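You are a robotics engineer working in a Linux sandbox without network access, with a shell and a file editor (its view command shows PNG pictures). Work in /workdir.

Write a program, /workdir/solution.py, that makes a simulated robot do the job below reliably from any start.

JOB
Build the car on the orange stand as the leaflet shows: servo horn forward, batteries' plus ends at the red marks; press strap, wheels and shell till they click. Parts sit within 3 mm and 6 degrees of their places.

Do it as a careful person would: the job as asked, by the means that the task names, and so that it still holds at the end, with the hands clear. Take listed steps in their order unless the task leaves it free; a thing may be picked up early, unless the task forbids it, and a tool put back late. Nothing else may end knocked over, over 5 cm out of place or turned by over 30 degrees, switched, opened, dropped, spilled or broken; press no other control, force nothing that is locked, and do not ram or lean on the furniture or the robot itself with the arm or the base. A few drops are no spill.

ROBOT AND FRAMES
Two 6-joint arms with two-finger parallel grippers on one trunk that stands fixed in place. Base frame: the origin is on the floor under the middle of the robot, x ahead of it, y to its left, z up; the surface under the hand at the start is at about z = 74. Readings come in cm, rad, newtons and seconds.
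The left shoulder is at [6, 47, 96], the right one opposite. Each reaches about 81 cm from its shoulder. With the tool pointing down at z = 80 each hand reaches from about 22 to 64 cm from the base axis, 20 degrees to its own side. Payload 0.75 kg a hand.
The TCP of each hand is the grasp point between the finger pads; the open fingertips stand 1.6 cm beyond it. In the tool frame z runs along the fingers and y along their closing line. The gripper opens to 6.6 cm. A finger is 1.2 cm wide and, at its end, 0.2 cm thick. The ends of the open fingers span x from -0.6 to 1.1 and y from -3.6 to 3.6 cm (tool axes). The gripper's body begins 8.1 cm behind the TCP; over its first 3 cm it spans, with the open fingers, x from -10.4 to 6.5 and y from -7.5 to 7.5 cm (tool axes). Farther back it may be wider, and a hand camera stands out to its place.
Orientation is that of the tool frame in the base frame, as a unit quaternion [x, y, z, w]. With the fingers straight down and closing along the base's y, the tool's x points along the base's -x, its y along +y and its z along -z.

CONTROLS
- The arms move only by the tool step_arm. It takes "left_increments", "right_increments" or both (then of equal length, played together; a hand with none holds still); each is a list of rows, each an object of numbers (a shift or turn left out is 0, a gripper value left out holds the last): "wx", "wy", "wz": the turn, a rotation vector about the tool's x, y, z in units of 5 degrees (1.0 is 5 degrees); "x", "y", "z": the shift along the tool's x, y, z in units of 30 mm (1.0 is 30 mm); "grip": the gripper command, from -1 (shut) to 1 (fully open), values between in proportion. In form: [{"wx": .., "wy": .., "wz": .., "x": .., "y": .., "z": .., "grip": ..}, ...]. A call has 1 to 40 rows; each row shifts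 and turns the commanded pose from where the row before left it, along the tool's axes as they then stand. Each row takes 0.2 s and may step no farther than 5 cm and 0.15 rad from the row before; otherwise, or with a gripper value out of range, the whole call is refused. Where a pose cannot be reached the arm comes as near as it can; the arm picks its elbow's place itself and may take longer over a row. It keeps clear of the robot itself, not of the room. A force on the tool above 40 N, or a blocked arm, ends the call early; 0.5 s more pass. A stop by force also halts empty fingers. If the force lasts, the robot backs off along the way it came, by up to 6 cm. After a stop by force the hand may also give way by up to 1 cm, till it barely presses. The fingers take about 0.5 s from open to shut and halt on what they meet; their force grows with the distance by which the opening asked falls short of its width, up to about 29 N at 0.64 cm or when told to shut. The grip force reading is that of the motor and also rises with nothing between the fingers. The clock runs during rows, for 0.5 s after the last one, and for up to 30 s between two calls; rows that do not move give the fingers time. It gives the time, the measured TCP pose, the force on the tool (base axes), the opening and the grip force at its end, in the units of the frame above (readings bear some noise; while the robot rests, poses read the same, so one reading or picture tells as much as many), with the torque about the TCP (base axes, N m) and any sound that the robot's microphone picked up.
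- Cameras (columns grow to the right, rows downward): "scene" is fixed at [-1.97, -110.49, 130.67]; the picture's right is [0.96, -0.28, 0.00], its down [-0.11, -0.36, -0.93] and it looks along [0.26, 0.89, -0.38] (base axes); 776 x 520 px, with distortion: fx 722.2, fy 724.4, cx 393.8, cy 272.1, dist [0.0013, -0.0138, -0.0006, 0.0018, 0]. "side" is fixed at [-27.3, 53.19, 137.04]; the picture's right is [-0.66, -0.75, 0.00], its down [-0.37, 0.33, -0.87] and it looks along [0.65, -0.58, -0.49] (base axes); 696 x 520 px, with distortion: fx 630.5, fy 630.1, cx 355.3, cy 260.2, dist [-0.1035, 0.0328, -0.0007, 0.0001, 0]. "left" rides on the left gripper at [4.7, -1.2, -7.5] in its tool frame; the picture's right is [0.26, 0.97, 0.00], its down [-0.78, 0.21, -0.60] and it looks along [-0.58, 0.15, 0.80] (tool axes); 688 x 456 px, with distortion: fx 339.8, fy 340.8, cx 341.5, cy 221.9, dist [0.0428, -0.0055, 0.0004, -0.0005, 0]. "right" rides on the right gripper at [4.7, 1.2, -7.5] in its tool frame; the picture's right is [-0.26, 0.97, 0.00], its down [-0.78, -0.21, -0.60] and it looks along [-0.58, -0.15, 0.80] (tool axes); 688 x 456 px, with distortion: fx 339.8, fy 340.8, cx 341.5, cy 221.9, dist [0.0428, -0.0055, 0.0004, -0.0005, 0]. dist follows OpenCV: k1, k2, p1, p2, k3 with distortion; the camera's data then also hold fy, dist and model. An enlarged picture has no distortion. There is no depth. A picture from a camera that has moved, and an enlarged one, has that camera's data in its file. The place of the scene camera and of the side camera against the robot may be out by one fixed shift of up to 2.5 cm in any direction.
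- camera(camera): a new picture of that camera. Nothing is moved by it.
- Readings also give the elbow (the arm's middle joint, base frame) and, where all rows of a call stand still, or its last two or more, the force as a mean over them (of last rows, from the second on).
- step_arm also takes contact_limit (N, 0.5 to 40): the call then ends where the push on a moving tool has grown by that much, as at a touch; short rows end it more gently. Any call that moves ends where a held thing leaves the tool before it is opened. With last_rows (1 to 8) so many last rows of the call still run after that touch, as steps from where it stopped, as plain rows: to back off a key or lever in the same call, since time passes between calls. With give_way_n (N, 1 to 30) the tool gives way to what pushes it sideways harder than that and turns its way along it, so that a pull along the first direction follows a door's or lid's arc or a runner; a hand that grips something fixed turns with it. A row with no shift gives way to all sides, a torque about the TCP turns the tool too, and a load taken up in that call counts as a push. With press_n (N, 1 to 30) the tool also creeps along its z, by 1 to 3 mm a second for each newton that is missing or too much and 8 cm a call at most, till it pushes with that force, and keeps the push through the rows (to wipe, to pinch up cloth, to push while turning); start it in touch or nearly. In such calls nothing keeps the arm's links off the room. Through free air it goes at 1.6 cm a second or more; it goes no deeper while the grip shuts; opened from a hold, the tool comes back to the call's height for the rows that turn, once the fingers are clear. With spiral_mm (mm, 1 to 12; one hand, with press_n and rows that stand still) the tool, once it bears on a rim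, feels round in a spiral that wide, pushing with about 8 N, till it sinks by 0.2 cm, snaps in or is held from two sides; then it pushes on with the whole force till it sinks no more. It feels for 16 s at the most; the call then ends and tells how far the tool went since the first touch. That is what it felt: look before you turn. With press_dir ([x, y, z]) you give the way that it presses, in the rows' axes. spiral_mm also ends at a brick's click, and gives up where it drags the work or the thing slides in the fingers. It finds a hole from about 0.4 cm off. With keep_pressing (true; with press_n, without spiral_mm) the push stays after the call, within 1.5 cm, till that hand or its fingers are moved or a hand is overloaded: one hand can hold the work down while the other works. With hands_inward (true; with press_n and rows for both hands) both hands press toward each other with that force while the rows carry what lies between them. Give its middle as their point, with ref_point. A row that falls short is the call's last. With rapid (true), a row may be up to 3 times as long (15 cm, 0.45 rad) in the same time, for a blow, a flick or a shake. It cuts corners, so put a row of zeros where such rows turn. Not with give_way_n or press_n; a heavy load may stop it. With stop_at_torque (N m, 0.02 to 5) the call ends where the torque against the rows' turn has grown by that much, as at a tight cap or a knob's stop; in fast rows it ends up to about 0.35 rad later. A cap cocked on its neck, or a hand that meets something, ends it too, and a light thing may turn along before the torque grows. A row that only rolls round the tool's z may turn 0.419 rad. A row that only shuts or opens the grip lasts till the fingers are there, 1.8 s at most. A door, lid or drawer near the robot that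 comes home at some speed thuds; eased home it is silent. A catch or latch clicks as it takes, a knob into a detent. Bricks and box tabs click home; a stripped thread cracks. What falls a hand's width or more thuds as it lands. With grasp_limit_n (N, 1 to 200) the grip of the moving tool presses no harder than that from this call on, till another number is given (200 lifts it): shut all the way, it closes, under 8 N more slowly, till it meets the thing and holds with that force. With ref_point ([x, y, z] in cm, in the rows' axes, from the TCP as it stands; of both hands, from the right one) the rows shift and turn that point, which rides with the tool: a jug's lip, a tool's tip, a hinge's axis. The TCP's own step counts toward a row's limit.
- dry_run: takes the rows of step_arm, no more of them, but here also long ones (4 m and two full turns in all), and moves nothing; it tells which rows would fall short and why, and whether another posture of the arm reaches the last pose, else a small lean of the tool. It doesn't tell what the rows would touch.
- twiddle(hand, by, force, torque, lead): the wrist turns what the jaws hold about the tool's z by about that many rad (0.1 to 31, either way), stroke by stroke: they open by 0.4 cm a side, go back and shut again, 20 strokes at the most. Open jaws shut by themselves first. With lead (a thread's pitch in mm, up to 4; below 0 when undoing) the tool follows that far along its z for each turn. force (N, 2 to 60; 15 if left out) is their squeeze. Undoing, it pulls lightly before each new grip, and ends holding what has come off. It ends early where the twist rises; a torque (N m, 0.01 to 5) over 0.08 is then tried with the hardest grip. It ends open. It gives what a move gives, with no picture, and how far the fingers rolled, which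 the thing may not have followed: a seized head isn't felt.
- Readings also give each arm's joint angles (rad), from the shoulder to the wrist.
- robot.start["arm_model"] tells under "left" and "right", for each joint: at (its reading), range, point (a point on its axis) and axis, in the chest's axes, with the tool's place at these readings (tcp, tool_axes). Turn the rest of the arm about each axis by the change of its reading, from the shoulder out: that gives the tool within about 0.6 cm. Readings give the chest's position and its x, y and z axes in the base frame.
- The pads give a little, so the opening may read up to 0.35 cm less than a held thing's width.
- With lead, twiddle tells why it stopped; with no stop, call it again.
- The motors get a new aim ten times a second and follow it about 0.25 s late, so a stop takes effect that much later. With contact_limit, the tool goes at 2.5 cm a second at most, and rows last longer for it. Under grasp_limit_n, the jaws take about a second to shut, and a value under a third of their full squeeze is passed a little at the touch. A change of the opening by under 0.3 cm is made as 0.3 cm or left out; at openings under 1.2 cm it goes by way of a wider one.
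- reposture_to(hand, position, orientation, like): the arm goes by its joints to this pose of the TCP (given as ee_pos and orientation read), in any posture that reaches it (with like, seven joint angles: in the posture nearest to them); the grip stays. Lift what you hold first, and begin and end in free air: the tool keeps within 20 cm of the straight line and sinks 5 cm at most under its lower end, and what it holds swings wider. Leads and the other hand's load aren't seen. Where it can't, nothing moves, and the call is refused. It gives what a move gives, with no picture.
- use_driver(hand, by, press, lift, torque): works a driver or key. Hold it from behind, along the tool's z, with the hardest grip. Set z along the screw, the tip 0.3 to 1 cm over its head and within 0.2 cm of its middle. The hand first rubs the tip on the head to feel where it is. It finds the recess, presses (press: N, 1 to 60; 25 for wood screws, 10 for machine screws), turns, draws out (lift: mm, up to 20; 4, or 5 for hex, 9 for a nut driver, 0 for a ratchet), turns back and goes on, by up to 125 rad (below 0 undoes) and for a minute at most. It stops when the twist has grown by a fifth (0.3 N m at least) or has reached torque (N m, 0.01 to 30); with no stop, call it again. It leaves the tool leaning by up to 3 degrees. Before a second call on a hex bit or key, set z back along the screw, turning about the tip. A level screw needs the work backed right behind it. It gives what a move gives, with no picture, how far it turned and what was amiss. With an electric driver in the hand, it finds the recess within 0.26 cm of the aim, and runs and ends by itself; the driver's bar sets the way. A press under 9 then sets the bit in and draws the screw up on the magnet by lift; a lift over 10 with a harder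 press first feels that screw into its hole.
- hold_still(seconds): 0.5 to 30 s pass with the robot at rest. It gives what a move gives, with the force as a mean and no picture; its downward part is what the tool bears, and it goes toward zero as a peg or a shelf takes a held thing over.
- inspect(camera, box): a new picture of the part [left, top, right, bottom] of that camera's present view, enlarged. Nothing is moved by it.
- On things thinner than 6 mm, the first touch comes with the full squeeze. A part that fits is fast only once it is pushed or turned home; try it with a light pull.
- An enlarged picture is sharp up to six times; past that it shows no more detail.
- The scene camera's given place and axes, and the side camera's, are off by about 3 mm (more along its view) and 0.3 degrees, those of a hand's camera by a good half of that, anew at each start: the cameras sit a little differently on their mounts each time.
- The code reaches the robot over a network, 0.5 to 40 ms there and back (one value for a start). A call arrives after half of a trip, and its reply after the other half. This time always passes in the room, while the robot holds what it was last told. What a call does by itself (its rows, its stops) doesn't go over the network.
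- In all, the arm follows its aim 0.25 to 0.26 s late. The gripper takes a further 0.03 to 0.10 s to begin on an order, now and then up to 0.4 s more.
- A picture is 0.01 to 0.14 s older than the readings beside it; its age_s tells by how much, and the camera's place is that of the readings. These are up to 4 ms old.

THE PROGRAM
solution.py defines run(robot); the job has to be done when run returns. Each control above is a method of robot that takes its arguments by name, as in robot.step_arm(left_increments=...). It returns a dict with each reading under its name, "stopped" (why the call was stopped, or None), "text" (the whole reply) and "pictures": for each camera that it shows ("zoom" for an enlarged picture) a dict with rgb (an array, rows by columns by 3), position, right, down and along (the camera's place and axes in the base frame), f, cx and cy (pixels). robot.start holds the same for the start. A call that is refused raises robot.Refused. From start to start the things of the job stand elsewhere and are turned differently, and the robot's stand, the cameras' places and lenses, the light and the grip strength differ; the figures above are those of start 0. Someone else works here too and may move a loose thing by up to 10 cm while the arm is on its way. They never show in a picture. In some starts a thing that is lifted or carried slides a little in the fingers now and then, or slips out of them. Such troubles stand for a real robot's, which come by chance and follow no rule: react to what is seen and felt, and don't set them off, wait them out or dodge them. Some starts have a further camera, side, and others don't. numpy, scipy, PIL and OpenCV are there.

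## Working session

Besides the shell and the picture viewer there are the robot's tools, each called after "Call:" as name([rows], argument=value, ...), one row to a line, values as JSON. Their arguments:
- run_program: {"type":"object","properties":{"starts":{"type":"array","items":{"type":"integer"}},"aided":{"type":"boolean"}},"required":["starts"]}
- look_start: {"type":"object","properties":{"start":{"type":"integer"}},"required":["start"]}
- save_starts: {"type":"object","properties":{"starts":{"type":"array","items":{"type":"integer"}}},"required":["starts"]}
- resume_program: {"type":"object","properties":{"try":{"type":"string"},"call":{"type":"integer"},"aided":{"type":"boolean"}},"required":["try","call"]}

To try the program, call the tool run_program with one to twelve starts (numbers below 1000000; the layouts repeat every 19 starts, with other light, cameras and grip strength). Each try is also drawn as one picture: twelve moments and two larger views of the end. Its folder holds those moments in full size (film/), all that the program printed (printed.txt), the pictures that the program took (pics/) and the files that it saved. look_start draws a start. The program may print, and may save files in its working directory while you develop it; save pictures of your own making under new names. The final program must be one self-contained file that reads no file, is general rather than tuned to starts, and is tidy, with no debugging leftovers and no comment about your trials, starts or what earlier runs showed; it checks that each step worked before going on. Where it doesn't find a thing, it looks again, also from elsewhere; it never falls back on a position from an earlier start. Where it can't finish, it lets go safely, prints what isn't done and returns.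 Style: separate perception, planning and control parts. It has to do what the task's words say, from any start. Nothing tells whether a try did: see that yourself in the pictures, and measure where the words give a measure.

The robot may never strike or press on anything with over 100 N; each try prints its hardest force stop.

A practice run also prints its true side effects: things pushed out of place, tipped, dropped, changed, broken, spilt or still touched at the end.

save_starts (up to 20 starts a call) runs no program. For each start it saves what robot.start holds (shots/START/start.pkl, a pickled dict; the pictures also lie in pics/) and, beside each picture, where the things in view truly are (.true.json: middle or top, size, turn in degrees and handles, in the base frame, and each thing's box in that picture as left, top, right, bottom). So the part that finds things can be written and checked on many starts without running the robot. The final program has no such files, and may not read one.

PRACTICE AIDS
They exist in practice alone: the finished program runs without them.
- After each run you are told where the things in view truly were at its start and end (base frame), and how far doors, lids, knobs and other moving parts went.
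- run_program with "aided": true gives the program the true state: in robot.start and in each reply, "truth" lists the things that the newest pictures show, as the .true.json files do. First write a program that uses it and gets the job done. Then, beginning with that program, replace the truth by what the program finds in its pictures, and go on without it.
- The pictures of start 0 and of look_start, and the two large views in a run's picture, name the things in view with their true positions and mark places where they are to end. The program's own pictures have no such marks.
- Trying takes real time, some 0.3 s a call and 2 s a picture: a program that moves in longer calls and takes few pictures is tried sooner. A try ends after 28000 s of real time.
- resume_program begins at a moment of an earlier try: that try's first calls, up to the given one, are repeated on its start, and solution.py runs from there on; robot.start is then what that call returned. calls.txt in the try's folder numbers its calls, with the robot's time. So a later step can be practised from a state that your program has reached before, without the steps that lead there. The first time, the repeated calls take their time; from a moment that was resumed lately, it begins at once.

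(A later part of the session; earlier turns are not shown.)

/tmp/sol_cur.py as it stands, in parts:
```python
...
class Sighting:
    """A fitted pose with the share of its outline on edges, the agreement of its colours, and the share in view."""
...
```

```bash
cd /workdir; sed -n 1,260p src/60_job.py
```

```text
class Hands:
    """Both arms. One works while the other is parked."""

    def __init__(self, robot, scene):
        self.arms = self.right, self.left = Arm(robot, "right"), Arm(robot, "left")
        self.scene = scene
        self.active = None

    @property
    def other(self):
        return self.left if self.active is self.right else self.right

    def use(self, arm):
        if self.active is not arm:
            if self.active is not None:
                self.park()
                arm.read(self.active.reply)
            self.active = arm
            arm.sync()

    def park(self):
        self.travel(self.active, pointing_down((30, self.active.sign * 46, TABLE_Z + 23)))

    def travel(self, arm, goal, load=None, opening=None):
        """Goes to a tool pose round everything known; `load` is the part in the hand."""
        self.use(arm)
        points = hand_points(max(arm.opening, opening or 0))
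        if load is not None:
            points = np.vstack([points, carry(load.held, load.kind.shape.corners[::3])])
        path = route(arm, arm.tool, goal, points, self.scene.obstacles(load), load is not None)
        if path is None:
            raise Setback("there is no clear way for the hand")
        arm.follow(path, opening=opening)

    def look_at(self, arm, spot, unlike=None):
        """A view of the spot from some way off; None if the arm cannot get one."""
        tool = vantage(arm, np.asarray(spot, float), self.scene.obstacles(), unlike)
        if tool is None:
            return None
        self.travel(arm, tool, opening=FULL_OPENING)
        return arm.look()[0]


# ======================================================================================
# Control: looking about
# ======================================================================================

class Unseen(Setback):
    """A part does not show in the hand as it should."""


class Scout:
    """Takes the hand cameras to where they can fill in the scene."""
    LOOKS = 12

    def __init__(self, hands):
        self.hands, self.scene = hands, hands.scene
        self.chance = np.random.default_rng(0)

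    def survey(self):
        hands, scene = self.hands, self.scene
        for arm in hands.arms:
            arm.sync()
        for arm in hands.arms:
            arm.look()
            arm.follow(between(arm.joints, arm.calibration.joints(pointing_down((33, arm.sign * 34, TABLE_Z + 24)))))
            self.measure_fingers(arm)
        hands.active = hands.left
        views = self.find_stand(hands.right) + self.find_stand(hands.left)
        scene.fixtures.append((LEAFLET, find_leaflet(views, scene.stand)))
        note("leaflet", (inverse(scene.stand) @ scene.fixtures[-1][1])[:2, 3], yaw_of(scene.fixtures[-1][1]) / DEG)  #D
        for view in views[::-1]:
            scene.note_mat(view)
            scene.note_racks(view)
        self.search(*KINDS)
        front = hands.look_at(hands.active, carry(scene.stand, (-14, 4, -CHASSIS_HEIGHT)))
        if front is not None:
            scene.note_mat(front)

    @staticmethod
    def measure_fingers(arm):
        tips = [carry(arm.tool, list(itertools.product((-1.4, 1.1), sided(side, 3, 4.2), (-1.8, 0.4)))) for side in (-1, 1)]
        zooms = arm.look(*tips)[1:]
        for view in zooms:
            view.frame, view.hand = arm.calibration.mount, []
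        mount, score = find_fingers(zooms, arm.opening)
        note("fingers", arm.side, difference(mount, arm.calibration.mount)[:3], score)  #D
        if score > 0.5:
            arm.calibration.mount = mount

    def find_stand(self, arm):
        """Finds the stand or, if the other arm has, makes this arm's count of the grid's squares agree with it."""
        views, scene = [], self.scene
        spot = None if scene.stand is None else scene.stand[:3, 3]
        for y in (-16, -29, -4, 8, 21):
            if spot is None:
                self.hands.travel(arm, pointing_down((34, y, TABLE_Z + 24), lean=8 * DEG))
                views += arm.look()
                spot = next(iter(blobs(views[-1], "orange", TABLE_Z + 0.5, (6, 200), [])), None)
        for ahead, aside in ((-2, 5), (-2, 12), (-5, 0), (1, 8), (-5, 16)) if spot is not None else ():
            scene.fixtures.append((LEAFLET_ZONE, pose((*spot[:2], TABLE_Z))))
            wide = self.hands.look_at(arm, (spot[0] + ahead, spot[1] + arm.sign * aside, TABLE_Z + 3))
            scene.fixtures.pop()
            spots = [] if wide is None else blobs(wide, "orange", TABLE_Z + 0.5, (3, 200), [])
            if not spots:
                continue
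            views.append(wide)
            spot = np.mean([other for other in spots if np.linalg.norm(other - spots[0]) < 12], axis=0)
            rough = recognise([wide], STAND, np.r_[spot[:2], TABLE_Z], [pose(CHASSIS_HEIGHT * Z)], [], finalists=4).frame
            prior = stiffness((1, 1, 0.03), np.array([0.1, 0.1, 3]) * DEG)
            seen = Sighting([arm.zoom(wide, carry(rough, STAND.corners))], STAND, rough, prior, [], 0.2)
            note("stand", arm.side, seen)  #D
            if seen.beats(0.55, 0.5, 0.5):
                scene.stand = seen.frame if scene.stand is None else scene.stand
                shift = GRID * np.round((scene.stand - seen.frame)[:3, 3] / GRID)
                arm.calibration.origin += shift
                for view in views:
                    view.reframe(pose(shift))
                return views
        raise Setback("the stand is not to be seen")

    @staticmethod
    def enlarge(arm, wide, kind, middle, extra=0.0):
        reach = 1.5 * kind.shape.radius * np.array([1, 1, 0.5]) + extra
        return arm.zoom(wide, middle + reach * np.vstack([np.eye(3), -np.eye(3)]))

    def notice(self, arm, wide, kinds):
        """Adds to the scene the parts of these kinds that a view shows lying flat."""
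        scene = self.scene
        scene.note_mat(wide)
        scene.note_racks(wide)
        for kind in kinds:
            ready = kind not in (BATTERIES, WHEELS) or scene.has_racks(kind)
            for spot in scene.spots(wide, kind)[:6] if ready and scene.missing(kind) else ():
                if scene.missing(kind) and not hidden(wide, spot[None], scene.shapes(), 0.3)[0]:
                    scene.parts += filter(None, [scene.identify(self.enlarge(arm, wide, kind, scene.floor(spot) + Z), kind, spot)])

    def notice_askew(self, arm, wide, kind):
        """Looks from a second side at what else in a view may be a part of this kind."""
        scene = self.scene
        spots = scene.spots_on_chassis(wide, kind)[:2] + scene.spots(wide, kind)[:2]
        for spot, first in [(spot, self.enlarge(arm, wide, kind, spot, 1.0)) for spot in spots]:
            for arm in (self.hands.active, self.hands.other) if scene.missing(kind) else ():
                second = self.hands.look_at(arm, spot, first)
                if second is not None:
                    scene.parts += filter(None, [scene.identify_askew([first, self.enlarge(arm, second, kind, spot, 1.0)], kind, spot)])
                    break

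    def search(self, *kinds):
        """Looks where most is still unseen until all parts of these kinds are found, first where one was lost."""
        hands, scene, hint = self.hands, self.scene, self.scene.last_seen.get(kinds[0])
        centre, spread = (carry(scene.stand, (-4, 6, 0)), 24) if hint is None else (hint, 10)
        odds = scene.vacant() / (1 + (np.linalg.norm((scene.cells - centre)[..., :2], axis=-1) / spread) ** 2) ** 2
        odds *= 0.2 + 0.8 * cv2.dilate(scene.bare.astype(np.uint8), np.ones((21, 21), np.uint8))
        for look in range(self.LOOKS):
            if not any(scene.missing(kind) for kind in kinds):
                return
            scores = cv2.blur(odds, (41, 21)) * np.where(scene.cells[..., 1] * hands.active.sign > -6, 1, 0.6)
            cell = np.unravel_index((scores * self.chance.uniform(0.9, 1, scores.shape)).argmax(), scores.shape)
            spot = hint if hint is not None and not look else scene.cells[cell]
            arm = hands.active if spot[1] * hands.active.sign > -6 else hands.other
            wide = hands.look_at(arm, spot)
            note(" search", [kind.name for kind in kinds if scene.missing(kind)], spot[:2], arm.side, wide is not None)  #D
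            odds *= 1 - 0.7 * np.exp(-(np.linalg.norm(scene.cells - spot, axis=-1) / 8) ** 2)
            if wide is not None:
                KEEP.append(("search", "motor", wide, pose(spot)))  #D
                self.notice(arm, wide, kinds)
                odds[scene.in_sight(wide)] *= 0.05
                if hint is not None and scene.missing(kinds[0]):
                    self.notice_askew(arm, wide, kinds[0])

    def sight_again(self, arm, part):
        wide = arm.look()[0]
        self.scene.note_mat(wide)
        return self.scene.identify(self.enlarge(arm, wide, part.kind, part.middle), part.kind, part.middle, part)

    def check_source(self, move):
        """Looks at the part from just above it, and if need be from one side too. True if it lies about where the move
        expects it, None if it is not to be seen."""
        arm, part, above = move.arm, move.part, move.arm.tool
        found = self.sight_again(arm, part)
        aside = None if found else side_glance(arm, self.scene.obstacles())
        if aside is not None:
            self.hands.travel(arm, aside)
            found = self.sight_again(arm, part)
            self.hands.travel(arm, above)
        if found is None:
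            return None
        part.frame, part.propped, part.views = found.frame, found.propped, found.views
        source = part.kind.twin_near(part.frame, move.source)
        change, move.source = difference(source, move.source), source
        return np.linalg.norm(change[:3]) < 1.0 and np.linalg.norm(change[3:]) < 12 * DEG

    def check_hold(self, move):
        """Measures how the part lies in the hand, and returns the views."""
        arm, part = move.arm, move.part
        if not arm.holds(move.grip):
            raise Setback(f"the {part.kind.name} has left the hand")
        wide = arm.look()[0]
        tool = wide.frame @ inverse(arm.calibration.mount)
        fellows = [other.frame for other in self.scene.parts if other.kind is part.kind and other is not part]
        wide.hand = [(finger_mask(move.grip.width), tool)] + [(part.kind.backdrop, frame) for frame in fellows]
        zoom = arm.zoom(wide, carry(tool @ part.held, 1.5 * part.kind.shape.corners))
        seen = find_held(zoom, part, tool)
        KEEP.append(("hold", part.kind.name, zoom, seen.frame, tool @ part.held))  #D
        change = difference(inverse(tool) @ seen.frame, part.held); note("  hold", change[:3], change[3:] / DEG, seen.edges, seen.colours, seen.visible)  #D
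        if seen.edges < 0.45:
            raise Unseen(f"the {part.kind.name} is not to be seen in the hand")
        part.frame = spokes_up_front([zoom], seen.frame, seen.frame) if part.kind is WHEELS else seen.frame
        part.held = inverse(tool) @ part.frame
        if part.frame is not seen.frame:
            raise Setback("the wheel is the wrong way round in the hand")
        return [wide, zoom]

    def sight_seats(self, arm, parts):
        """Sights parts near their seats from here and from one side. Each view is set right by the stand in it."""
        scene, looks = self.scene, []
        for tool in (None, side_glance(arm, scene.obstacles())):
            if tool is not None:
                self.hands.travel(arm, tool)
            views = arm.look(*[carry(part.frame, 1.5 * part.kind.shape.corners) for part in parts])
            looks.append((scene.note_stand(views[:2]), views[1:]))
        for stand, zooms in looks:
            for zoom in zooms:
                zoom.reframe(scene.stand @ inverse(stand))
        sightings = {part: scene.find_near([zooms[k] for _, zooms in looks], part) for k, part in enumerate(parts)}
        for k, part in enumerate(parts): KEEP.extend(("seat", part.kind.name, zooms[k], sightings[part].frame) for _, zooms in looks)  #D
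        return sightings


# ======================================================================================
# Control: the job
# ======================================================================================

class Lost(Setback):
    """A part is not where it was thought to be."""

    def __init__(self, part):
        super().__init__(f"the {part.kind.name} is not where it was")
        self.part = part


class Builder:
    ATTEMPTS = 14
    PUSHES = 8, 11, 14, 17, 20, 24
    FEELERS = 0.08 * np.array([[(0, 0), (0, 0), (1, 0), (-1, 0)], [(0, 0), (0, 1), (0, -1), (0, 0)],
                               [(0, 0), (1, 1), (-1, -1), (1, -1)], [(0, 0), (-1, 1), (2, 0), (-2, 0)]])

    def __init__(self, robot):
        self.scene = Scene()
        self.hands = Hands(robot, self.scene)
        self.scout = Scout(self.hands)
        self.move = None

    def build(self):
        """Works at the first step that is not done, until none is left."""
        self.scout.survey()
        attempts, setback = dict.fromkeys(STEPS, 0), None
        while self.scene.undone():
            step = self.scene.undone()[0]
```

```bash
cd /workdir; sed -n 260,500p src/60_job.py
```

```text
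            step = self.scene.undone()[0]
            attempts[step] += 1
            if attempts[step] > self.ATTEMPTS:
                raise Setback(f"{step.title}: {setback or 'it does not sit right'}")
            try:
                if setback is not None:
                    self.recover(setback)
                setback = None
                if self.move is None and not self.scene.loose(step.kind):
                    self.scout.search(step.kind)
                if step in self.scene.undone():
                    self.advance(step)
            except Setback as trouble:
                note("!!", type(trouble).__name__, trouble, "call", len(TRACE))  #D
                setback = trouble

    def advance(self, step):
        """Makes one move towards a step, or goes on with the one that is under way."""
        if self.move is None:
            move = plan_move(self.scene, step, self.hands.arms, self.hands.active)
            if move is None:
                for part in self.scene.loose(step.kind):
                    part.barred = []
                    if not (part.propped and part.kind is WHEELS):
                        self.scene.forget(part)
                raise Setback(f"no {step.kind.name} can be reached")
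            note("##", step.title, move.arm.side, move.step is not None, "from", move.source[:3, 3], "to", move.target[:3, 3], "cost", move.cost, "call", len(TRACE))  #D
            self.pick(move)
        if self.move.step is None:
            self.set_down(self.move)
        else:
            self.fit(self.move)

    def recover(self, setback):
        """Gets the hand free after a setback. A part that is gone is sought; one that gives trouble twice is laid down."""
        arm, move = self.hands.active, self.move
        arm.sync()
        lost = setback.part if isinstance(setback, Lost) else None
        if move is not None and arm.holds(move.grip):
            move.mishaps += 1
            if move.mishaps > 1:
                self.give_up(move)
        elif move is not None:
            lost, self.move = move.part, None
            lost.frame, lost.held = arm.tool @ lost.held, None
        if arm.tool[2, 3] < TABLE_Z + CHASSIS_HEIGHT + 4:
            arm.slide(raised_pose(arm, arm.tool, 2.5))
        if lost in self.scene.parts:
            self.scene.forget(lost)
            self.scout.search(lost.kind)
            if self.scene.missing(lost.kind) and isinstance(setback, Lost):
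                self.scene.parts.append(lost)

    def give_up(self, move):
        """Turns a move into one that lays the part down again."""
        target = plan_put_down(self.scene, move)
        move.target = move.landing = move.source if target is None else target
        move.step = move.second = None

    # ---- taking a part and putting it down

    def pick(self, move):
        arm, part, grip = move.arm, move.part, move.grip
        self.hands.travel(arm, move.source @ grip.frame @ pose(-3.5 * Z), opening=FULL_OPENING)
        there = self.scout.check_source(move)
        if there is None:
            raise Lost(part)
        if not there:
            self.scene.last_seen[part.kind] = part.middle
            raise Setback(f"the {part.kind.name} has moved")
        tool = move.source @ grip.frame
        opening = widest_opening(tool, grip, self.scene.obstacles(part))
        arm.slide(tool @ pose(-2.3 * Z), opening)
        approach = Approach(arm, tool, -tool[:3, 2])
        part.barred, part.views = part.barred + [tool], []
        approach.rehearse(1.2)
        for tries_left in (2, 1, 0):
            if not approach.settle(np.array([0.15, min(0.12, (opening - grip.width) / 3), 0.1]) + 0.02 * (2 - tries_left)):
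                if approach.gap > 0.4 or not (tries_left or approach.within(0.3)):
                    raise Setback(f"the fingers do not get round the {part.kind.name}")
                if tries_left:
                    continue
            arm.set_opening(0)
            note("  grasp", arm.opening, grip.width, "from", opening, approach.error @ tool[:3, :3])  #D
            if not arm.holds(grip):
                arm.set_opening(opening)
                raise Setback(f"the fingers missed the {part.kind.name}")
            if approach.gap > -0.14 or not tries_left:
                break
            arm.set_opening(opening)
        offset = difference(inverse(arm.tool) @ move.source, inverse(grip.frame)) * (1, 0, 1, 0, 1, 0)
        part.held, part.barred, self.move = nudged(inverse(grip.frame), offset), [], move
        arm.slide(raised_pose(arm, move.first.away(arm.tool, 2.2), 0))

    def let_go(self, move, clear):
        arm, part = move.arm, move.part
        part.frame, part.held, self.move = move.landing, None, None
        arm.set_opening(max(arm.opening + 0.33, widest_opening(arm.tool, move.grip, self.scene.obstacles(part), LET_GO, part.kind.berth)))
        arm.slide(raised_pose(arm, clear, 0))
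        arm.set_opening(FULL_OPENING)

    def set_down(self, move):
        """Lays the part on the mat. Where it has far to topple, or is not to be seen in the hand, it is then sought anew."""
        arm, part, doubtful = move.arm, move.part, move.part.kind.misfit(move.target, move.landing) > 3
        self.hands.travel(arm, raised_pose(arm, move.target @ inverse(part.held), 2.3), part)
        try:
            self.scout.check_hold(move)
        except Unseen:
            doubtful = True
        approach = Approach(arm, move.target @ inverse(part.held), Z)
        approach.rehearse(1.2)
        approach.settle(0.2)
        part.propped = part.propped and part.kind.misfit(move.target, move.source) < 0.6
        self.let_go(move, shifted(arm.tool, 3 * Z) if move.second is None else move.second.away(arm.tool, 3))
        if doubtful:
            self.scene.forget(part)
            self.scout.search(part.kind)

    # ---- fitting a part

    def fit(self, move):
        arm, part, step, kind = move.arm, move.part, move.step, move.part.kind
        entry = self.scene.stand[:3, :3] @ step.entry
        hover = shifted(move.target @ inverse(part.held), (kind.lead + 0.45) * entry)
        self.hands.travel(arm, raised_pose(arm, hover, 1.5), part)
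        for feelers in self.FEELERS:
            arm.slide(shifted(move.target @ inverse(part.held), (kind.lead + 0.45) * entry))
            stand = self.scene.note_stand(self.scout.check_hold(move))
            move.target = kind.twin_near(stand @ step.release, move.target)
            approach = Approach(arm, move.target @ inverse(part.held), entry)
            note("  room", hand_room(approach.goal, move.grip.width, self.scene.obstacles(part)), strain(arm, approach.goal))  #D
            if hand_room(approach.goal, move.grip.width, self.scene.obstacles(part)) < kind.berth - 0.14 or strain(arm, approach.goal) == np.inf:
                break
            arm.heard = ""
            self.guarded(move, approach.rehearse, kind.lead + 0.1)
            if self.peck(move, approach, feelers) if kind.poise is None else self.lay_in(move, approach):
                self.let_go(move, shifted(arm.tool, 3 * Z))
                return self.confirm(arm, part, step)
            approach.stroke(kind.lead + 1.2, kind.lead + 0.5)
        move.mishaps += 1
        raise Setback(f"the {kind.name} does not go in")

    @staticmethod
    def guarded(move, action, *arguments):
        """A stop by force only cuts the action short, as long as the part is still held."""
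        try:
            action(*arguments)
        except Interrupted as stop:
            note("    stop", stop)  #D
            if not move.arm.holds(move.grip):
                raise
            move.arm.sync()

    def peck(self, move, approach, feelers):
        """Pecks round the seat until the part is in its mouth, and takes it home. False if it would not go."""
        arm, kind, entry = move.arm, move.part.kind, approach.back
        sideways = np.array([self.scene.stand[:3, 0], np.cross(entry, self.scene.stand[:3, 0])])
        for feeler in feelers:
            self.guarded(move, approach.rehearse, kind.lead + 0.1)
            self.guarded(move, approach.stroke, kind.lead + 1.2, kind.mouth / 3, feeler @ sideways)
            note("    peck", approach.error, approach.misses[-2:])  #D
            self.guarded(move, arm.push, -5 * entry)
            note("    push", approach.error, arm.reply[arm.side + "_force"], arm.heard)  #D
            for force in self.PUSHES if kind.clicks else ():
                if approach.gap < kind.mouth and not arm.clicked:
                    self.guarded(move, arm.push, -force * entry)
                    note("    press", force, approach.error, arm.reply[arm.side + "_force"], arm.heard)  #D
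            arm.hold()
            if arm.clicked or approach.gap < kind.mouth and (not kind.clicks or self.is_fast(move, approach)):
                return True
        return False

    def is_fast(self, move, approach):
        """Tries with a light pull whether a part that gave no click holds all the same."""
        deepest = approach.gap
        self.guarded(move, move.arm.stroke, shifted(move.arm.tool, 0.7 * approach.back))
        note("    pull", approach.error)  #D
        move.arm.hold()
        return approach.gap < min(deepest, 0.15) + 0.15

    @staticmethod
    def lay_in(move, approach):
        """Lowers a tilted part into its bay and eases its low end against the stop there. False if it did not get there."""
        arm, heel = move.arm, -unit(move.target[:3, 0] * (1, 1, 0))
        for _ in range(2):
            if not approach.settle((0.1, 0.1, 0.15), 4):
                continue
            for force in (3, 5, 7):
                if force < 7 or approach.error @ heel < 0.12:
                    arm.push(force * heel)
                    note("    heel", force, approach.error @ np.c_[heel, np.cross(Z, heel), Z])  #D
            arm.hold()
            along, across, above = approach.error @ np.c_[heel, np.cross(Z, heel), Z]
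            note("    laid", along, across, above)  #D
            if 0.03 < along < 0.38 and abs(across) < 0.12 and -0.14 < above < 0.26:
                return True
        return False

    def confirm(self, arm, part, step):
        """Unless it has clicked, looks at the part just fitted and at its fellows. One that is not right counts as loose."""
        scene, kind = self.scene, part.kind
        part.step, part.frame, part.propped = step, scene.stand @ step.seat, True
        if arm.clicked:
            return
        fellows = [other for other in scene.parts if other.kind is kind and other.step and not kind.clicks and other is not part]
        for other, seen in self.scout.sight_seats(arm, [part] + fellows).items():
            note("  seated", other.step.title, (inverse(scene.stand) @ seen.frame)[:3, 3] - other.step.seat[:3, 3], kind.misfit(seen.frame, other.frame), seen.edges, seen.colours, seen.visible, TRUTH(other))  #D
            if seen.visible < 0.15:
                continue
            if not seen.beats(0.5, 0.2, 0.15):
                scene.forget(other)
            elif kind.misfit(seen.frame, other.frame) > kind.play:
                other.step, other.frame = None, seen.frame

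    def withdraw(self):
        """Lays down whatever is in the hand, and gets the hands clear."""
        if self.move is not None:
            self.give_up(self.move)
            self.set_down(self.move)
        if self.hands.active is not None:
            self.hands.park()


def run(robot):
    builder = Builder(robot)
    for task in (builder.build, builder.withdraw):
        try:
            task()
        except (Setback, robot.Refused) as trouble:
            print("Stopped:", trouble)
    undone = [step.title for step in builder.scene.undone()]
    print("Not done: " + ", ".join(undone) if undone else "The car is built.")
    return builder  #D
```

```bash
cd /workdir; cat src/35_plan.py
```

```text
# ======================================================================================
# Planning: room for the hand, grips and routes
# ======================================================================================

SNUG, LET_GO = 0.3, 0.18
STEEPEST = 78 * DEG
RELAY_COST = 2.5
PLANNING_TIME = 12


def ring(xs, ys, z, across, along):
    """Points round a rectangle."""
    grid = np.stack(np.meshgrid(np.linspace(*xs, across), np.linspace(*ys, along), [z], indexing="ij"), -1)[:, :, 0]
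    return np.vstack([grid[0], grid[-1], grid[1:-1, 0], grid[1:-1, -1]])


FINGER_POINTS = np.vstack(
    [ring((-0.495 - 0.36 * up, 0.495 + 0.195 * up), (0.1 * up, 0.15 + 0.45 * up), -up, 5 + int(0.7 * up), 2 + int(0.5 * up))
     for up in (0, 0.2, 0.45, *np.arange(0.75, 5.2, 0.4))]
    + [ring((-2.9, 2.7), (0.4, 2.5), -up, 5, 3) for up in (5.7, 7, 8.5)])
BODY_POINTS = np.vstack(
    [ring((-3.5, 3.5), (-7.5, 7.5), -up, 4, 8) for up in (9.7, 13, 17)]
    + [ring((2.8, 7.2), (-3.4, 3.4), -up, 3, 4) for up in (7.8, 10, 12.5)]
    + [ring((-10.8, -4), (-3, 3), -up, 4, 4) for up in (10.5, 14, 18)]
    + [ring((-4.5, 4.5), (-4.5, 4.5), -up, 4, 4) for up in (21, 25)])


def hand_points(opening):
    finger = FINGER_POINTS + opening / 2 * Y
    return np.vstack([finger, finger * (1, -1, 1), BODY_POINTS])


HAND_MARGINS = 0.02 + 0.01 * np.minimum(-hand_points(0)[:, 2], 10) ** 2


def hand_room(tool, opening, obstacles):
    return room(carry(tool, hand_points(opening)), HAND_MARGINS, obstacles)


def table_room(tools, opening):
    """For many tool poses at once, the hand's room over the table."""
    return (tools[:, 2, :3] @ hand_points(opening).T - HAND_MARGINS).min(1) + tools[:, 2, 3] - TABLE_Z


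def lean_cost(tool):
    lean = math.acos(np.clip(-tool[2, 2], -1, 1))
    return (lean / (15 * DEG)) ** 2 if lean < STEEPEST else np.inf


def strain(arm, tool):
    """How awkward a pose is for the arm; infinite beyond its safe reach."""
    joints = arm.calibration.joints(tool) if lean_cost(tool) < np.inf else None
    if joints is None:
        return np.inf
    low, high = arm.linkage.limits.T
    bend = joints[2] - arm.linkage.crook
    if (joints < low + 0.08).any() or (joints > high - 0.08).any() or bend < 0.3 or joints[4] < 0.25:
        return np.inf
    return lean_cost(tool) + 30 * max(0.0, 0.93 - bend) ** 2 + 0.1 * abs(joints[5])


class Placing:
    """The ways for an arm to hold a part at any of some poses. `entry` is the way that the tool leaves them, or None if it
    backs out along itself, and `barred` are tool poses that have failed there."""

    def __init__(self, arm, kind, frames, obstacles, spare, entry=Z, lead=2.0, margin=0.0, barred=()):
        self.arm, self.kind, self.obstacles, self.spare, self.margin, self.barred = arm, kind, obstacles, spare, margin, barred
        self.frames = np.vstack([frame @ kind.twins for frame in frames])
        self.entry, self.lead = entry, lead
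        self.known = {}

    def away(self, tool, distance):
        """The tool's pose when it has left by this distance or, backing out, risen by it."""
        return shifted(tool, distance * (tool[:3, 2] / tool[2, 2] if self.entry is None else self.entry))

    def best(self, grip):
        """The cost and the part's pose, of all its twins, that suit this grip best."""
        if grip not in self.known:
            self.known[grip] = np.inf, None
            tools = self.frames @ grip.frame
            usable = np.nonzero(tools[:, 2, 2] < -math.cos(STEEPEST))[0]
            usable = usable[table_room(tools[usable], grip.width + self.spare) > self.margin]
            for k in usable[np.argsort(tools[usable, 2, 2])]:
                if lean_cost(tools[k]) < self.known[grip][0]:
                    cost = max(strain(self.arm, tools[k]), strain(self.arm, self.away(tools[k], self.lead)))
                    if cost < self.known[grip][0] and self.fits(tools[k], grip.width):
                        self.known[grip] = cost, self.frames[k]
        return self.known[grip]

    def ease(self, origin=None):
        """The least cost of any grip, with that of its lean where the part is to come from."""
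        leans = [0 if origin is None else min(0.5 * lean_cost(origin @ grip.frame), 100) for grip in self.kind.grips]
        return min(grip.cost + lean + self.best(grip)[0] for grip, lean in zip(self.kind.grips, leans))

    def fits(self, tool, width):
        if any(np.linalg.norm(difference(tool, other) * (1, 1, 1, 3, 3, 3)) < 0.6 for other in self.barred):
            return False
        return all(hand_room(frame, opening, self.obstacles) > self.margin for frame, opening in
                   ((tool, width), (tool, width + self.spare), *((self.away(tool, share * self.lead), width) for share in (0.5, 1))))


def best_grip(kind, first, second):
    """The grip that serves both placings at the least cost, with that cost; the grip is None if none does."""
    best = np.inf, None
    known, fresh = sorted(((second, 1.0), (first, 0.5)), key=lambda pair: -len(pair[0].known))
    for grip in sorted(kind.grips, key=lambda g: g.cost):
        cost = grip.cost
        for placing, weight in (known, fresh):
            if cost < best[0]:
                cost += weight * placing.best(grip)[0]
        if cost < best[0]:
            best = cost, grip
    return best


def between(start, end, step=0.07):
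    count = max(1, math.ceil(np.abs(end - start).max() / step))
    return [start + (end - start) * (k + 1) / count for k in range(count)]


def straight(arm, start, end, spacing=1.0):
    """Postures along the straight line between two tool poses; None where it leaves the arm's reach."""
    step = difference(end, start)
    count = max(1, math.ceil(np.linalg.norm(step[:3]) / spacing))
    path = [arm.calibration.joints(nudged(start, step * (k + 1) / count)) for k in range(count)]
    return None if any(joints is None for joints in path) else path


def raised(arm, tool, height, retreat):
    """The posture for a tool pose lifted to a height and drawn towards the shoulder, farther if its reach needs it."""
    inward = unit((arm.linkage.root[:3, 3] - tool[:3, 3]) * (1, 1, 0))
    for extra in np.arange(0, 12, 0.5):
        joints = arm.calibration.joints(shifted(tool, max(0, height - tool[2, 3]) * Z + (retreat + extra) * inward))
        if joints is not None and joints[2] - arm.linkage.crook > 0.25:
            return joints
    return None


def low_ways(arm, start, goal):
    """Corners of ways that stay near the table, and turn the hand there, before they climb to the goal."""
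    first, sunk = arm.calibration.joints(start), raised(arm, shifted(goal, (start - goal)[2, 3] * Z), 0, 0)
    if sunk is None or first is None or goal[2, 3] < start[2, 3] + 3:
        return
    for share, lift, extra in sorted(itertools.product((0.8, 0.7, 0.6, 0.45, 0.3), (0, 2.2), (0, 1.5)),
                                     key=lambda way: way[0] * way[1] + (1 - way[0]) * (6 + way[2])):
        foot = arm.calibration.tool(np.r_[(first + share * (sunk - first))[:5], sunk[5]])
        low, high = start[2, 3] + lift, goal[2, 3] + extra
        yield [raised(arm, tool, height, 0) for tool, height in ((start, low), (foot, low), (foot, high), (goal, high))]


def high_ways(arm, start, goal):
    for height, retreat in ((0, 0), (80, 0), (83, 0), (85, 0), (87, 0), (85, 4), (90, 0), (90, 6), (94, 10), (100, 14)):
        yield [raised(arm, tool, height, retreat) for tool in (start, goal)]


def route(arm, start, goal, points, obstacles, laden):
    """Postures from one tool pose to another that keep the points clear. It climbs no more than it has to."""
    margins = np.clip(0.7 - 0.08 * points[:, 2], 0.7, 1.5)
    best = -np.inf, None
    for corners in itertools.chain(low_ways(arm, start, goal) if laden else (), high_ways(arm, start, goal)):
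        stops = [arm.calibration.joints(start), *corners, arm.calibration.joints(goal)]
        if any(joints is None for joints in stops):
            continue
        path = [joints for a, b in zip(stops, stops[1:]) if np.abs(a - b).max() > 1e-3 for joints in between(a, b)]
        tools = [arm.calibration.tool(joints) for joints in path]
        care = [np.clip(min(np.abs(difference(tool, end)).max() for end in (start, goal)) / 3 - 0.1, -0.1, 1) for tool in tools]
        clear = room(np.array([carry(tool, points) for tool in tools]), np.outer(care, margins), obstacles) if path else 1
        if clear > 0:
            if laden: note("  route", len(corners), len(path), np.array([t[2, 3] for t in tools[::max(1, len(tools) // 8)]]).round(1))  #D
            return path
        best = max(best, (clear, path), key=lambda pair: pair[0])
    return best[1] if best[0] > -0.4 else None


def raised_pose(arm, tool, rise):
    joints = raised(arm, tool, tool[2, 3] + rise, 0)
    return shifted(tool, rise * Z) if joints is None else arm.calibration.tool(joints)


def widest_opening(tool, grip, obstacles, least=SNUG, margin=0.0):
    """An opening at which the fingers are well clear both of the part and of what is round it."""
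    spares = (spare for spare in (1.8, 1.3, 0.9, 0.6) if hand_room(tool, grip.width + spare + 0.2, obstacles) > margin)
    return min(FULL_OPENING, grip.width + next(spares, least))


def pointing_down(position, yaw=0.0, lean=0.0):
    return pose(position, about_z(yaw) @ about_y(math.pi - lean))


def vantage(arm, spot, obstacles, unlike=None):
    """A tool pose from which the camera sees the spot ahead of the fingers, and from another side than the view `unlike`;
    None if the arm has none."""
    mount = arm.calibration.mount
    sight = mount[:3, :3] @ unit((0, -0.3, 1))
    options = []
    for distance, lean, yaw in itertools.product((28, 32, 24), (0, 12, 24, 36, 48), (0, -25, -50, 25)):
        tool = pointing_down(spot, arm.sign * yaw * DEG, lean * DEG) @ pose(-mount[:3, 3] - distance * sight)
        if unlike is None or tool[:3, :3] @ sight @ unit(spot - unlike.frame[:3, 3]) < math.cos(22 * DEG):
            options.append((strain(arm, tool) + abs(yaw) / 25 + abs(distance - 28) / 4, tool))
    for cost, tool in sorted(options, key=lambda option: option[0]):
        if cost < np.inf and tool[2, 3] > TABLE_Z + 12 and room(carry(tool, hand_points(FULL_OPENING)), 3.0, obstacles) > 0:
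            return tool
    return None


def side_glance(arm, obstacles):
    """A tool pose from which the camera sees from another side what is now under the fingers; None if the arm has none."""
    for roll, back in itertools.product((75, -75, 50, -50, 25, -25), (3, 1)):
        tool = arm.tool @ pose(rotation=about_z(roll * DEG)) @ pose((back, 0, -0.5))
        if strain(arm, tool) < np.inf and room(carry(tool, hand_points(FULL_OPENING)), 1.0, obstacles) > 0:
            return tool
    return None


class Move:
    """One arm takes a part from `source` to `target` with one grip, and from there it falls into `landing` (all poses of
    the part); `step` is None for the mat."""

    def __init__(self, part, first, second, step=None, surcharge=0.0):
        cost, self.grip = best_grip(part.kind, first, second)
        self.arm, self.part, self.step, self.cost = first.arm, part, step, cost + surcharge
        self.first, self.second, self.mishaps = first, second, 0
        if self.grip is not None:
            self.source, self.target = first.best(self.grip)[1], second.best(self.grip)[1]
            self.landing = second.frames[0]


def lying(arm, part, scene, *frames):
    """The placing of a loose part. The hand backs out from under the chassis, and from under a part that it lets topple."""
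    spot = frames[0][:3, 3]
    spare, entry = (SNUG, Z) if scene.on_chassis(spot) else (0.8, None if scene.by_stand(spot) or len(frames) > 1 else Z)
    return Placing(arm, part.kind, frames, scene.obstacles(part), spare, entry, 2.0 + (len(frames) > 1), barred=part.barred)


def stopovers(scene, part, rest, arms):
    """Poses at which the part can lie on the bare mat, the handiest for these arms first."""
    free, options = (scene.bare & scene.vacant(part)).astype(np.uint8), []
    reach = math.ceil(np.linalg.norm(part.kind.shape.corners, axis=1).max() / scene.CELL)
    stretch = sum(np.maximum(np.linalg.norm((scene.cells - arm.linkage.root[:3, 3])[..., :2], axis=-1) - 46, 0) ** 2 for arm in arms)
    stretch += 0.02 * np.linalg.norm(scene.cells - part.middle, axis=-1) ** 2
    for yaw in np.arange(0, 360, 30) * DEG:
        corners = carry(flat_pose(0, 0, 0, yaw) @ rest, part.kind.shape.corners)[:, 1::-1] / scene.CELL + reach
        footprint = cv2.fillConvexPoly(np.zeros((2 * reach + 1,) * 2, np.uint8), cv2.convexHull(np.round(corners).astype(np.int32)), 1)
        clearance = scene.CELL * cv2.distanceTransform(cv2.erode(free, footprint, borderValue=0), cv2.DIST_L2, 3)
        costs = np.where(clearance > 0.9, stretch + 150 * np.maximum(2 - clearance, 0), np.inf)
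        cells = np.argwhere((costs < np.inf))
        cells = cells[np.argsort(costs[tuple(cells.T)])]
        options += [(costs[tuple(cell)], scene.cells[tuple(cell)], yaw) for cell in cells[np.unique(cells // 4, axis=0, return_index=True)[1]]]
    return [flat_pose(*spot, yaw) @ rest for _, spot, yaw in sorted(options, key=lambda option: option[0])[:400]]


def plan_relay(scene, part, source, goal, twice=True):
    """The best move to the mat from where the goal can be reached, if need be by one more such move.
    Failing that, it is one that leaves the part in the open and as upright as can be."""
    kind, moves, tipped = part.kind, [], part.kind.tilt(part.frame) > 0.3
    for rest in kind.rests:
        headway = (50 if kind.tilt(rest) < kind.tilt(part.frame) - 0.3 else 100 if twice else np.inf) + kind.tilt(rest)
        stops, least, patience, deadline = [], np.inf, np.inf, time.process_time() + PLANNING_TIME
        for frame in stopovers(scene, part, rest, (source.arm, goal.arm)):
            onward = RELAY_COST + min(best_grip(kind, lying(goal.arm, part, scene, frame), goal)[0], headway)
            if onward < least:
                stops.append((onward, lying(source.arm, part, scene, frame, *kind.askew(frame) * tipped)))
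                moves.append(Move(part, source, stops[-1][1], surcharge=onward))
                least = min(least, moves[-1].cost)
            patience = min(patience, 72 if least < np.inf else np.inf) - 1
            if not patience or time.process_time() > deadline:
                break
        if twice and stops and least > 4 * RELAY_COST and rest is kind.rests[0]:
            onward, stop = min(stops[:24], key=lambda pair: pair[0] + pair[1].ease(part.frame if tipped else None))
            first = plan_relay(scene, part, source, stop, False)
            if first is not None:
                first.cost += onward
                moves.append(first)
        if any(move.cost < np.inf for move in moves) or not tipped:
            break
    return min((move for move in moves if move.cost < np.inf), key=lambda move: move.cost, default=None)


def plan_put_down(scene, move):
    """Where the part can be laid with the hold that it has now, if need be with a little fall; None if nowhere."""
    arm, part = move.arm, move.part
    grip = Grip(inverse(part.held), move.grip.width, 0)
    places = [[] if scene.on_chassis(move.source[:3, 3]) else [move.source]]
    for frames in itertools.chain(places, (stopovers(scene, part, rest, [arm])[:72] for rest in part.kind.rests)):
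        for lift in (0, 0.25, 0.5):
            options = [Placing(arm, part.kind, [shifted(frame, lift * Z)], scene.obstacles(part), SNUG).best(grip) for frame in frames]
            if any(cost < np.inf for cost, _ in options):
                return min(options, key=lambda option: option[0])[1]
    return None


def plan_among(scene, step, parts, arms, active):
    """The best move for one of these parts: to the seat if one grip serves well, otherwise to a better place on the mat."""
    kind = step.kind
    seat, entry = scene.stand @ step.release, scene.stand[:3, :3] @ step.entry
    obstacles = scene.obstacles(*parts) if len(parts) == 1 else scene.obstacles()
    seats = {arm: Placing(arm, kind, [seat], obstacles, LET_GO, entry, kind.lead, kind.berth) for arm in arms}
    sources = [(part, lying(arm, part, scene, part.frame)) for arm in arms for part in parts]
    moves = [Move(part, source, seats[source.arm], step, 0.5 * (source.arm is not active)) for part, source in sources]
    if min(move.cost for move in moves) > RELAY_COST + 2:
        for part, source in sorted(sources, key=lambda pair: pair[1].ease())[:2]:
            if source.ease() < np.inf and (len(moves) == len(sources) or min(move.cost for move in moves) > 50):
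                moves += filter(None, [plan_relay(scene, part, source, min(seats.values(), key=Placing.ease))])
    return min((move for move in moves if move.cost < np.inf), key=lambda move: move.cost, default=None)


def plan_move(scene, step, arms, active):
    """The next move for a step, or None. A part that has fallen by the stand is taken before the others."""
    loose = scene.loose(step.kind)
    fallen = [part for part in loose if scene.by_stand(part.middle)]
    choices = [[part] for part in fallen] + [[part for part in loose if part not in fallen]]
    return next(filter(None, (plan_among(scene, step, parts, arms, active) for parts in choices if parts)), None)
```

```bash
cd /workdir; cat src/50_arm.py; cat dev/x1.py dev/x3.py dev/xb.py
```

```text
# ======================================================================================
# Control: one arm
# ======================================================================================

STILL = {"x": 0.0}


def grip_row(width):
    return {"grip": float(np.clip(2 * width / FULL_OPENING - 1, -1, 1))}


class Setback(Exception):
    """Something did not go as planned; the step can be tried again."""


class Interrupted(Setback):
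    """A move ended early."""


class Friction:
    """Each joint rests within a band round its aim; the band's middle and width are learnt as it moves."""
    PRIOR = DEG * np.array([[0, 0, 0.13, 0], [0, 1.7, 0.5, 0.85], [0, 0.35, 0.15, 0.22],
                            [0, 0, 0.12, 0], [0, 0, 0.12, 0], [0, 0, 0.12, 0]])
    SPREADS = DEG * np.array([[0.02, 0.01, 0.1, 0.01], [0.3, 0.6, 0.2, 0.4], [0.15, 0.25, 0.1, 0.15],
                              [0.05, 0.1, 0.1, 0.05], [0.05, 0.1, 0.1, 0.05], [0.02, 0.01, 0.1, 0.01]])

    def __init__(self, linkage):
        self.linkage = linkage
        self.values = self.PRIOR.copy()
        self.covariances = np.array([np.diag(s ** 2) for s in self.SPREADS])

    def terms(self, joints, drive):
        loads = self.linkage.loads(joints)
        return np.c_[np.ones(6), loads, -drive, -drive * np.abs(loads)]

    def aim(self, joints, drive):
        """The aim that leaves the joints here when they move with this sign (0 holds them)."""
        return joints - (self.terms(joints, drive) * self.values).sum(1)

    def learn(self, joints, aim, moved):
        drive = np.sign(moved)
        surprise = self.aim(joints, drive) - aim
        for joint, terms in enumerate(self.terms(joints, drive)):
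            if abs(moved[joint]) > 0.3 * DEG and abs(surprise[joint]) < 1.5 * DEG:
                spread = self.covariances[joint] @ terms
                gain = spread / (terms @ spread + (0.2 * DEG) ** 2)
                self.values[joint] += gain * surprise[joint]
                self.covariances[joint] += np.diag(0.001 * self.SPREADS[joint] ** 2) - np.outer(gain, spread)


class Arm:
    LEAST_SLIP = DEG * np.array([0, 0.35, 0.35, 0.6, 0.7, 0.5])
    STIFFNESS = np.array([180, 270, 250, 55, 70, 30])

    def __init__(self, robot, side):
        start = robot.start
        self.robot, self.side = robot, side
        self.sign = 1 if side == "left" else -1
        chest = pose(start["chest position"], Rotation.from_matrix(np.transpose(start["chest axes"])).as_matrix())
        self.linkage = Linkage(start["arm_model"][side], chest)
        self.friction = Friction(self.linkage)
        self.heard = ""
        self.read(start)
        self.aim = self.reading
        seat = inverse(self.reading) @ View(start["pictures"][side]).stated
        self.calibration = Calibration(self.linkage, seat, inverse(FINGERTIPS) @ seat)

    def read(self, reply):
        self.reply = reply
        self.reading = pose(reply[self.side + "_ee_pos"], Rotation.from_quat(reply[self.side + "_orientation"]).as_matrix())
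        self.joints = self.linkage.joints(self.reading)
        self.opening = reply[self.side + "_grip_width"]

    @property
    def tool(self):
        return self.calibration.tool(self.joints)

    @property
    def clicked(self):
        return "snap" in self.heard or "click" in self.heard

    def rows_to(self, aim, pace=3.0):
        """Rows that take the commanded pose to this aim, at `pace` cm a row at most. They are rounded as the robot
        rounds them, so that the commanded pose stays known."""
        start, rows = self.aim, []
        step = difference(self.linkage.tool(aim), start)
        count = max(1, math.ceil(max(np.linalg.norm(step[:3]) / pace, np.linalg.norm(step[3:]) / min(0.14, 0.1 * pace))))
        for k in range(count):
            local = inverse(self.aim) @ nudged(start, step * (k + 1) / count)
            shift, twist = local[:3, 3].round(2), turn_vector(local[:3, :3]).round(4)
            rows.append(dict(zip(("x", "y", "z", "wx", "wy", "wz"), np.r_[shift / 3, twist / (5 * DEG)].tolist())))
            self.aim = self.aim @ pose(shift, turn(twist))
        return rows

    def play(self, rows):
        for first in range(0, len(rows), 40):
            self.read(self.robot.step_arm(**{self.side + "_increments": rows[first:first + 40]}))
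            self.heard += str(self.reply.get("heard", ""))
            TRACE.append((self.side, rows[first:first + 40], {}, {k: v for k, v in self.reply.items() if k not in ("pictures", "truth")}, self.aim, self.tool))  #D
            if self.reply["stopped"]:
                self.aim = self.reading
                raise Interrupted(self.reply["stopped"])

    def follow(self, path, pace=2.5, opening=None):
        """Moves through a list of postures, leading each joint by its friction, and rests at the last."""
        rows, last = [], self.joints
        for joints in path:
            moved, last = joints - last, joints
            aim = self.friction.aim(joints, np.clip(moved / (0.1 * DEG), -1, 1))
            rows += self.rows_to(aim, pace)
        if rows:
            if opening is not None:
                rows[0].update(grip_row(opening))
            self.play(rows + [STILL] * 3 + self.rows_to(self.friction.aim(last, np.zeros(6))))
            self.friction.learn(self.joints, aim, moved)

    def hold(self):
        self.play(self.rows_to(self.friction.aim(self.joints, np.zeros(6))))

    def sync(self):
        """Sets the aim outright, which is needed wherever the robot may have changed it."""
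        self.aim = self.linkage.tool(self.friction.aim(self.joints, np.zeros(6)))
        self.read(self.robot.reposture_to(hand=self.side, position=self.aim[:3, 3].tolist(),
                                          orientation=Rotation.from_matrix(self.aim[:3, :3]).as_quat().tolist()))

    def stroke(self, goal, pace=0.22):
        """A short straight move. Joints slip in jerks, so those with little to do stay stuck and the rest make up for them."""
        joints = self.calibration.joints(goal)
        if joints is None:
            raise Setback("the hand cannot reach")
        weights = np.r_[[1 / 0.02] * 3, [1 / (0.6 * DEG)] * 3]
        motion = self.calibration.motion(joints) * weights[:, None]
        stuck = np.abs(joints - self.joints) < self.LEAST_SLIP
        left_out = motion[:, stuck] @ (joints - self.joints)[stuck]
        joints[stuck] = self.joints[stuck]
        joints[~stuck] += np.linalg.lstsq(motion[:, ~stuck], left_out, rcond=None)[0]
        drive = np.clip((joints - self.joints) / (0.03 * DEG), -1, 1)
        self.play(self.rows_to(self.friction.aim(self.joints, drive)) + self.rows_to(self.friction.aim(joints, drive), pace) + [STILL] * 2)
        return difference(goal, self.tool)[:3]

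    def push(self, force):
        """Bears on what the tool touches with this force, by aiming each joint beyond it."""
        levers = self.calibration.motion(self.joints)[:3].T
        drive = np.clip(1.3 * levers @ unit(force) / np.maximum(np.linalg.norm(levers, axis=1), 3), -1, 1) ** 3
        aim = self.friction.aim(self.joints, drive) + levers @ force / 100 / self.STIFFNESS
        self.play(self.rows_to(aim, 1.0) + [STILL] * 3)

    def slide(self, goal, opening=None):
        path = straight(self, self.tool, goal)
        if path is None:
            raise Setback("the hand cannot reach")
        self.follow(path, 1.0, opening)

    def set_opening(self, width):
        self.play([grip_row(width)])

    def holds(self, grip):
        return -0.45 < self.opening - grip.width < 0.3

    def look(self, *spots):
        """The hand camera's picture, then an enlarged one of each set of world points."""
        joints = self.joints
        views = [View(self.robot.camera(camera=self.side)["pictures"][self.side], self.calibration.camera(joints))]
        seen = camera_from_grid(views[0], views[0].frame)
        if seen is not None:
            expected = self.calibration.expected(joints, seen)
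            seen[:2, 3] = expected + wrap(seen[:2, 3] - expected, GRID)
            self.calibration.learn(joints, seen)
            views[0].frame = seen
        views[0].mat = mat_colour(views[0])
        views[0].hand = [(Shape(finger_solids(self.opening), -0.08), views[0].frame @ inverse(self.calibration.mount))]
        return views + [self.zoom(views[0], points) for points in spots]

    def zoom(self, wide, points):
        view = View(self.robot.inspect(camera=self.side, box=wide.box_round(points))["pictures"]["zoom"], wide.frame)
        view.mat, view.hand = wide.mat, wide.hand
        return view


class Approach:
    """Strokes towards a tool pose from the side `back`. Each allows for how far the free ones before it missed."""

    def __init__(self, arm, goal, back):
        self.arm, self.goal, self.back = arm, goal, back
        self.misses = []

    @property
    def error(self):
        return difference(self.arm.tool, self.goal)[:3]

    @property
    def gap(self):
        return self.error @ self.back

    def stroke(self, start, end, aside=0.0):
        """Strokes between two distances from the goal, and returns how far it missed its aim."""
        offset = aside + sum(self.misses) / (len(self.misses) + 0.5)
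        self.arm.stroke(shifted(self.goal, start * self.back + offset), 1.0)
        return self.arm.stroke(shifted(self.goal, end * self.back + offset))

    def rehearse(self, end):
        miss = self.stroke(end + 1.1, end)
        if np.abs(miss).max() < 0.5:
            self.misses.append(miss)

    def settle(self, tolerance, tries=8):
        """Goes all the way, again and again until it rests within the tolerance (in the tool's axes). False if it never does."""
        blocked = 0
        for _ in range(tries):
            self.rehearse(0.0)
            blocked = blocked + 1 if self.gap > 0.4 else 0
            if blocked > 1:
                break
            if self.within(tolerance):
                self.arm.hold()
                if self.within(tolerance):
                    return True
        self.arm.hold()
        return False

    def within(self, tolerance):
        note("    settle", self.error @ self.goal[:3, :3])  #D
        return (np.abs(self.error @ self.goal[:3, :3]) < tolerance).all()


from xb import *
import traceback,ld,zlib
def dump(scene):
    pickle.dump((list(KEEP),TRACE,scene.stand,scene.bare),open('keep.pkl','wb'))
    open('log.txt','w').write('\n'.join(LOG)+'\n')
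WALL=[1300]
def run(robot):
    t=time.time();box=[]
    init=ld.Builder.__init__
    def wrapped(self,r): init(self,r);box.append(self)
    ld.Builder.__init__=wrapped
    class Spy:
        def __getattr__(self,name):
            f=getattr(real,name)
            if name!='camera': return f
            def g(**kw):
                r=f(**kw);LAST['truth']=r.get('truth');return r
            return g
    real,robot=robot,Spy()
    import signal
    def alarm(*a): raise TimeoutError('wall clock')
    try: signal.signal(signal.SIGALRM,alarm);signal.alarm(WALL[0])
    except ValueError: note('no alarm')
    try: ld.run(robot)
    except Exception: note(traceback.format_exc());print(traceback.format_exc()[-300:])
    signal.alarm(0);dump(box[0].scene)
    print('time',round(time.time()-t),'sim',box[0].hands.active.reply['t'],'moves',sum(l.startswith('##') for l in LOG),'setbacks',sum(l.startswith('!!') for l in LOG),'MB',__import__('resource').getrusage(0).ru_maxrss//1024)
"""dev harness: forced drops"""
from xb import *
import traceback,ld,x1
CFG=dict(kinds=None,only=None,seed=0,modes=('late','hover'),limit=8,times=1)
class Done(Exception): pass
def truth(robot,name,S):
    out={}
    for cam in ('scene','side','left','right'):
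        try: r=robot.camera(camera=cam)
        except Exception: continue
        for t in r.get('truth') or []:
            if name in t['name'].split()[-1]: out[tuple(t['centre'])]=(*(np.array(t['centre'])-S).round(1).tolist(),t.get('tilt'),t.get('yaw'))
    return list(out.values())
PER={}
def run(robot):
    for n in PER:
        if pickle.load(open(f'/workdir/shots/{n}/start.pkl','rb'))['left_ee_pos']==robot.start['left_ee_pos']: CFG.update(PER[n]);note('@@ cfg',n,PER[n])
    rng=np.random.default_rng(int(abs(robot.start['left_ee_pos'][0]*100))+CFG['seed']);drops={};box=[]
    travel=ld.Hands.travel;play=ld.Arm.play;advance=ld.Builder.advance;undone=ld.Scene.undone;rehearse=ld.Approach.rehearse;state={};skipped=set()
    def S():
        s=state['b'].scene.stand[:3,3];return np.array([round((s[0]-38.7)/5)*5+38.7,round(s[1]/5)*5,74])
    def und(self): return [s for s in undone(self) if s not in skipped and (CFG['only'] is None or s.kind.name in CFG['only'])]
    def adv(self,step):
        state['step']=step;state['b']=self;state[step]=state.get(step,0)+1
        if state[step]>CFG['limit']*CFG['times'] and self.move is None:
            note('@@ SKIP',step.title,truth(robot,step.kind.name,S()));skipped.add(step)
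            for p in list(self.scene.loose(step.kind)):
                if not p.propped or p.frame[2,3]>76 or abs(p.frame[1,3]-S()[1])<9: p.step=step;self.scene.fixtures.append((p.kind.shape,p.frame));break
            else:
                p=Part(step.kind,self.scene.stand@step.seat);p.step=step;self.scene.parts.append(p)
            return
        advance(self,step)
    def due():
        step=state.get('step');mv=state['b'].move if step else None
        if mv is None or mv.step is None or drops.get(step,0)>=CFG['times'] or (CFG['kinds'] and step.kind.name not in CFG['kinds']): return None
        if state.get('move') is not mv: state['move']=mv;state['mode']=rng.choice(CFG['modes'])
        return state['mode']
    def trav(self,arm,goal,load=None,opening=None):
        state['arm']=load is not None and due() in ('late','carry')
        try: travel(self,arm,goal,load,opening)
        finally: state['arm']=False
    def reh(self,end):
        state['arm']=due()=='hover'
        try: rehearse(self,end)
        finally: state['arm']=False
    def pl(self,rows):
        if state.get('arm') and len(rows)>5:
            state['arm']=False;step=state['step'];drops[step]=drops.get(step,0)+1
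            k=int(rng.integers(max(1,len(rows)-8) if state['mode']=='late' else 1,len(rows)-3));rows=[dict(r) for r in rows[:k+3]];w=self.opening
            rows[k].update(grip_row(w+0.9));play(self,rows+[STILL]*3);self.sync();play(self,[grip_row(0)])
            note('@@ drop',step.title,state['mode'],'tool',(inverse(state['b'].scene.stand)@self.tool)[:3,3],truth(robot,step.kind.name,S()),'t',round(time.time()-t0))
            raise Interrupted('forced drop')
        play(self,rows)
    t0=time.time()
    ld.Hands.travel=trav;ld.Arm.play=pl;ld.Builder.advance=adv;ld.Scene.undone=und;ld.Approach.rehearse=reh;ld.Scout.LOOKS=8
    x1.run(robot)
from ld import *
import time
def down(x,y,z,yaw=0,lean=0): return pose((x,y,z),about_z(yaw*DEG)@about_y(math.pi-lean*DEG))
def move(A,T,step=0.08):
    goal=A.calibration.joints(T)
    q0=A.joints;n=int(np.ceil(np.abs(goal-q0).max()/step))
    aim,m=A.follow([q0+(goal-q0)*(i+1)/n for i in range(n)])
    A.friction.learn(A.joints,aim,m);A.hold()
def viewpose(A,target,R,dist,v=150,u=344):
    M=A.calibration.mount
    return pose(np.array(target)-R@(M[:3,3]+M[:3,:3]@unit([(u-341.5)/340,(v-222)/340,1])*dist),R)
def strip(v):
    v.maps={};return v.__dict__
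def unstrip(d):
    v=View.__new__(View);v.__dict__.update(d);return v
```

```bash
cd /workdir; cat >> dev/x6.py <<'EOF'
_beats=ld.Sighting.beats
def _b(self,e,c,v): return _beats(self,e,0.1 if (e,c,v)==(0.55,0.5,0.5) else c,v)
ld.Sighting.beats=_b
EOF
cat dev/ld.py; cat solution.py
```

```text
import glob,pickle,sys
_src=''.join(open(f).read() for f in sorted(glob.glob('/workdir/src/*.py')))
open('/tmp/sol_cur.py','w').write(_src)
exec(compile(_src,'/tmp/sol_cur.py','exec'))
np.set_printoptions(suppress=True,linewidth=220,precision=2)
import sys; sys.path.insert(0,'/workdir/dev')
from x6 import run, CFG, x1
x1.WALL[0]=600
CFG.update(done=11,side='left',layout=7)
```

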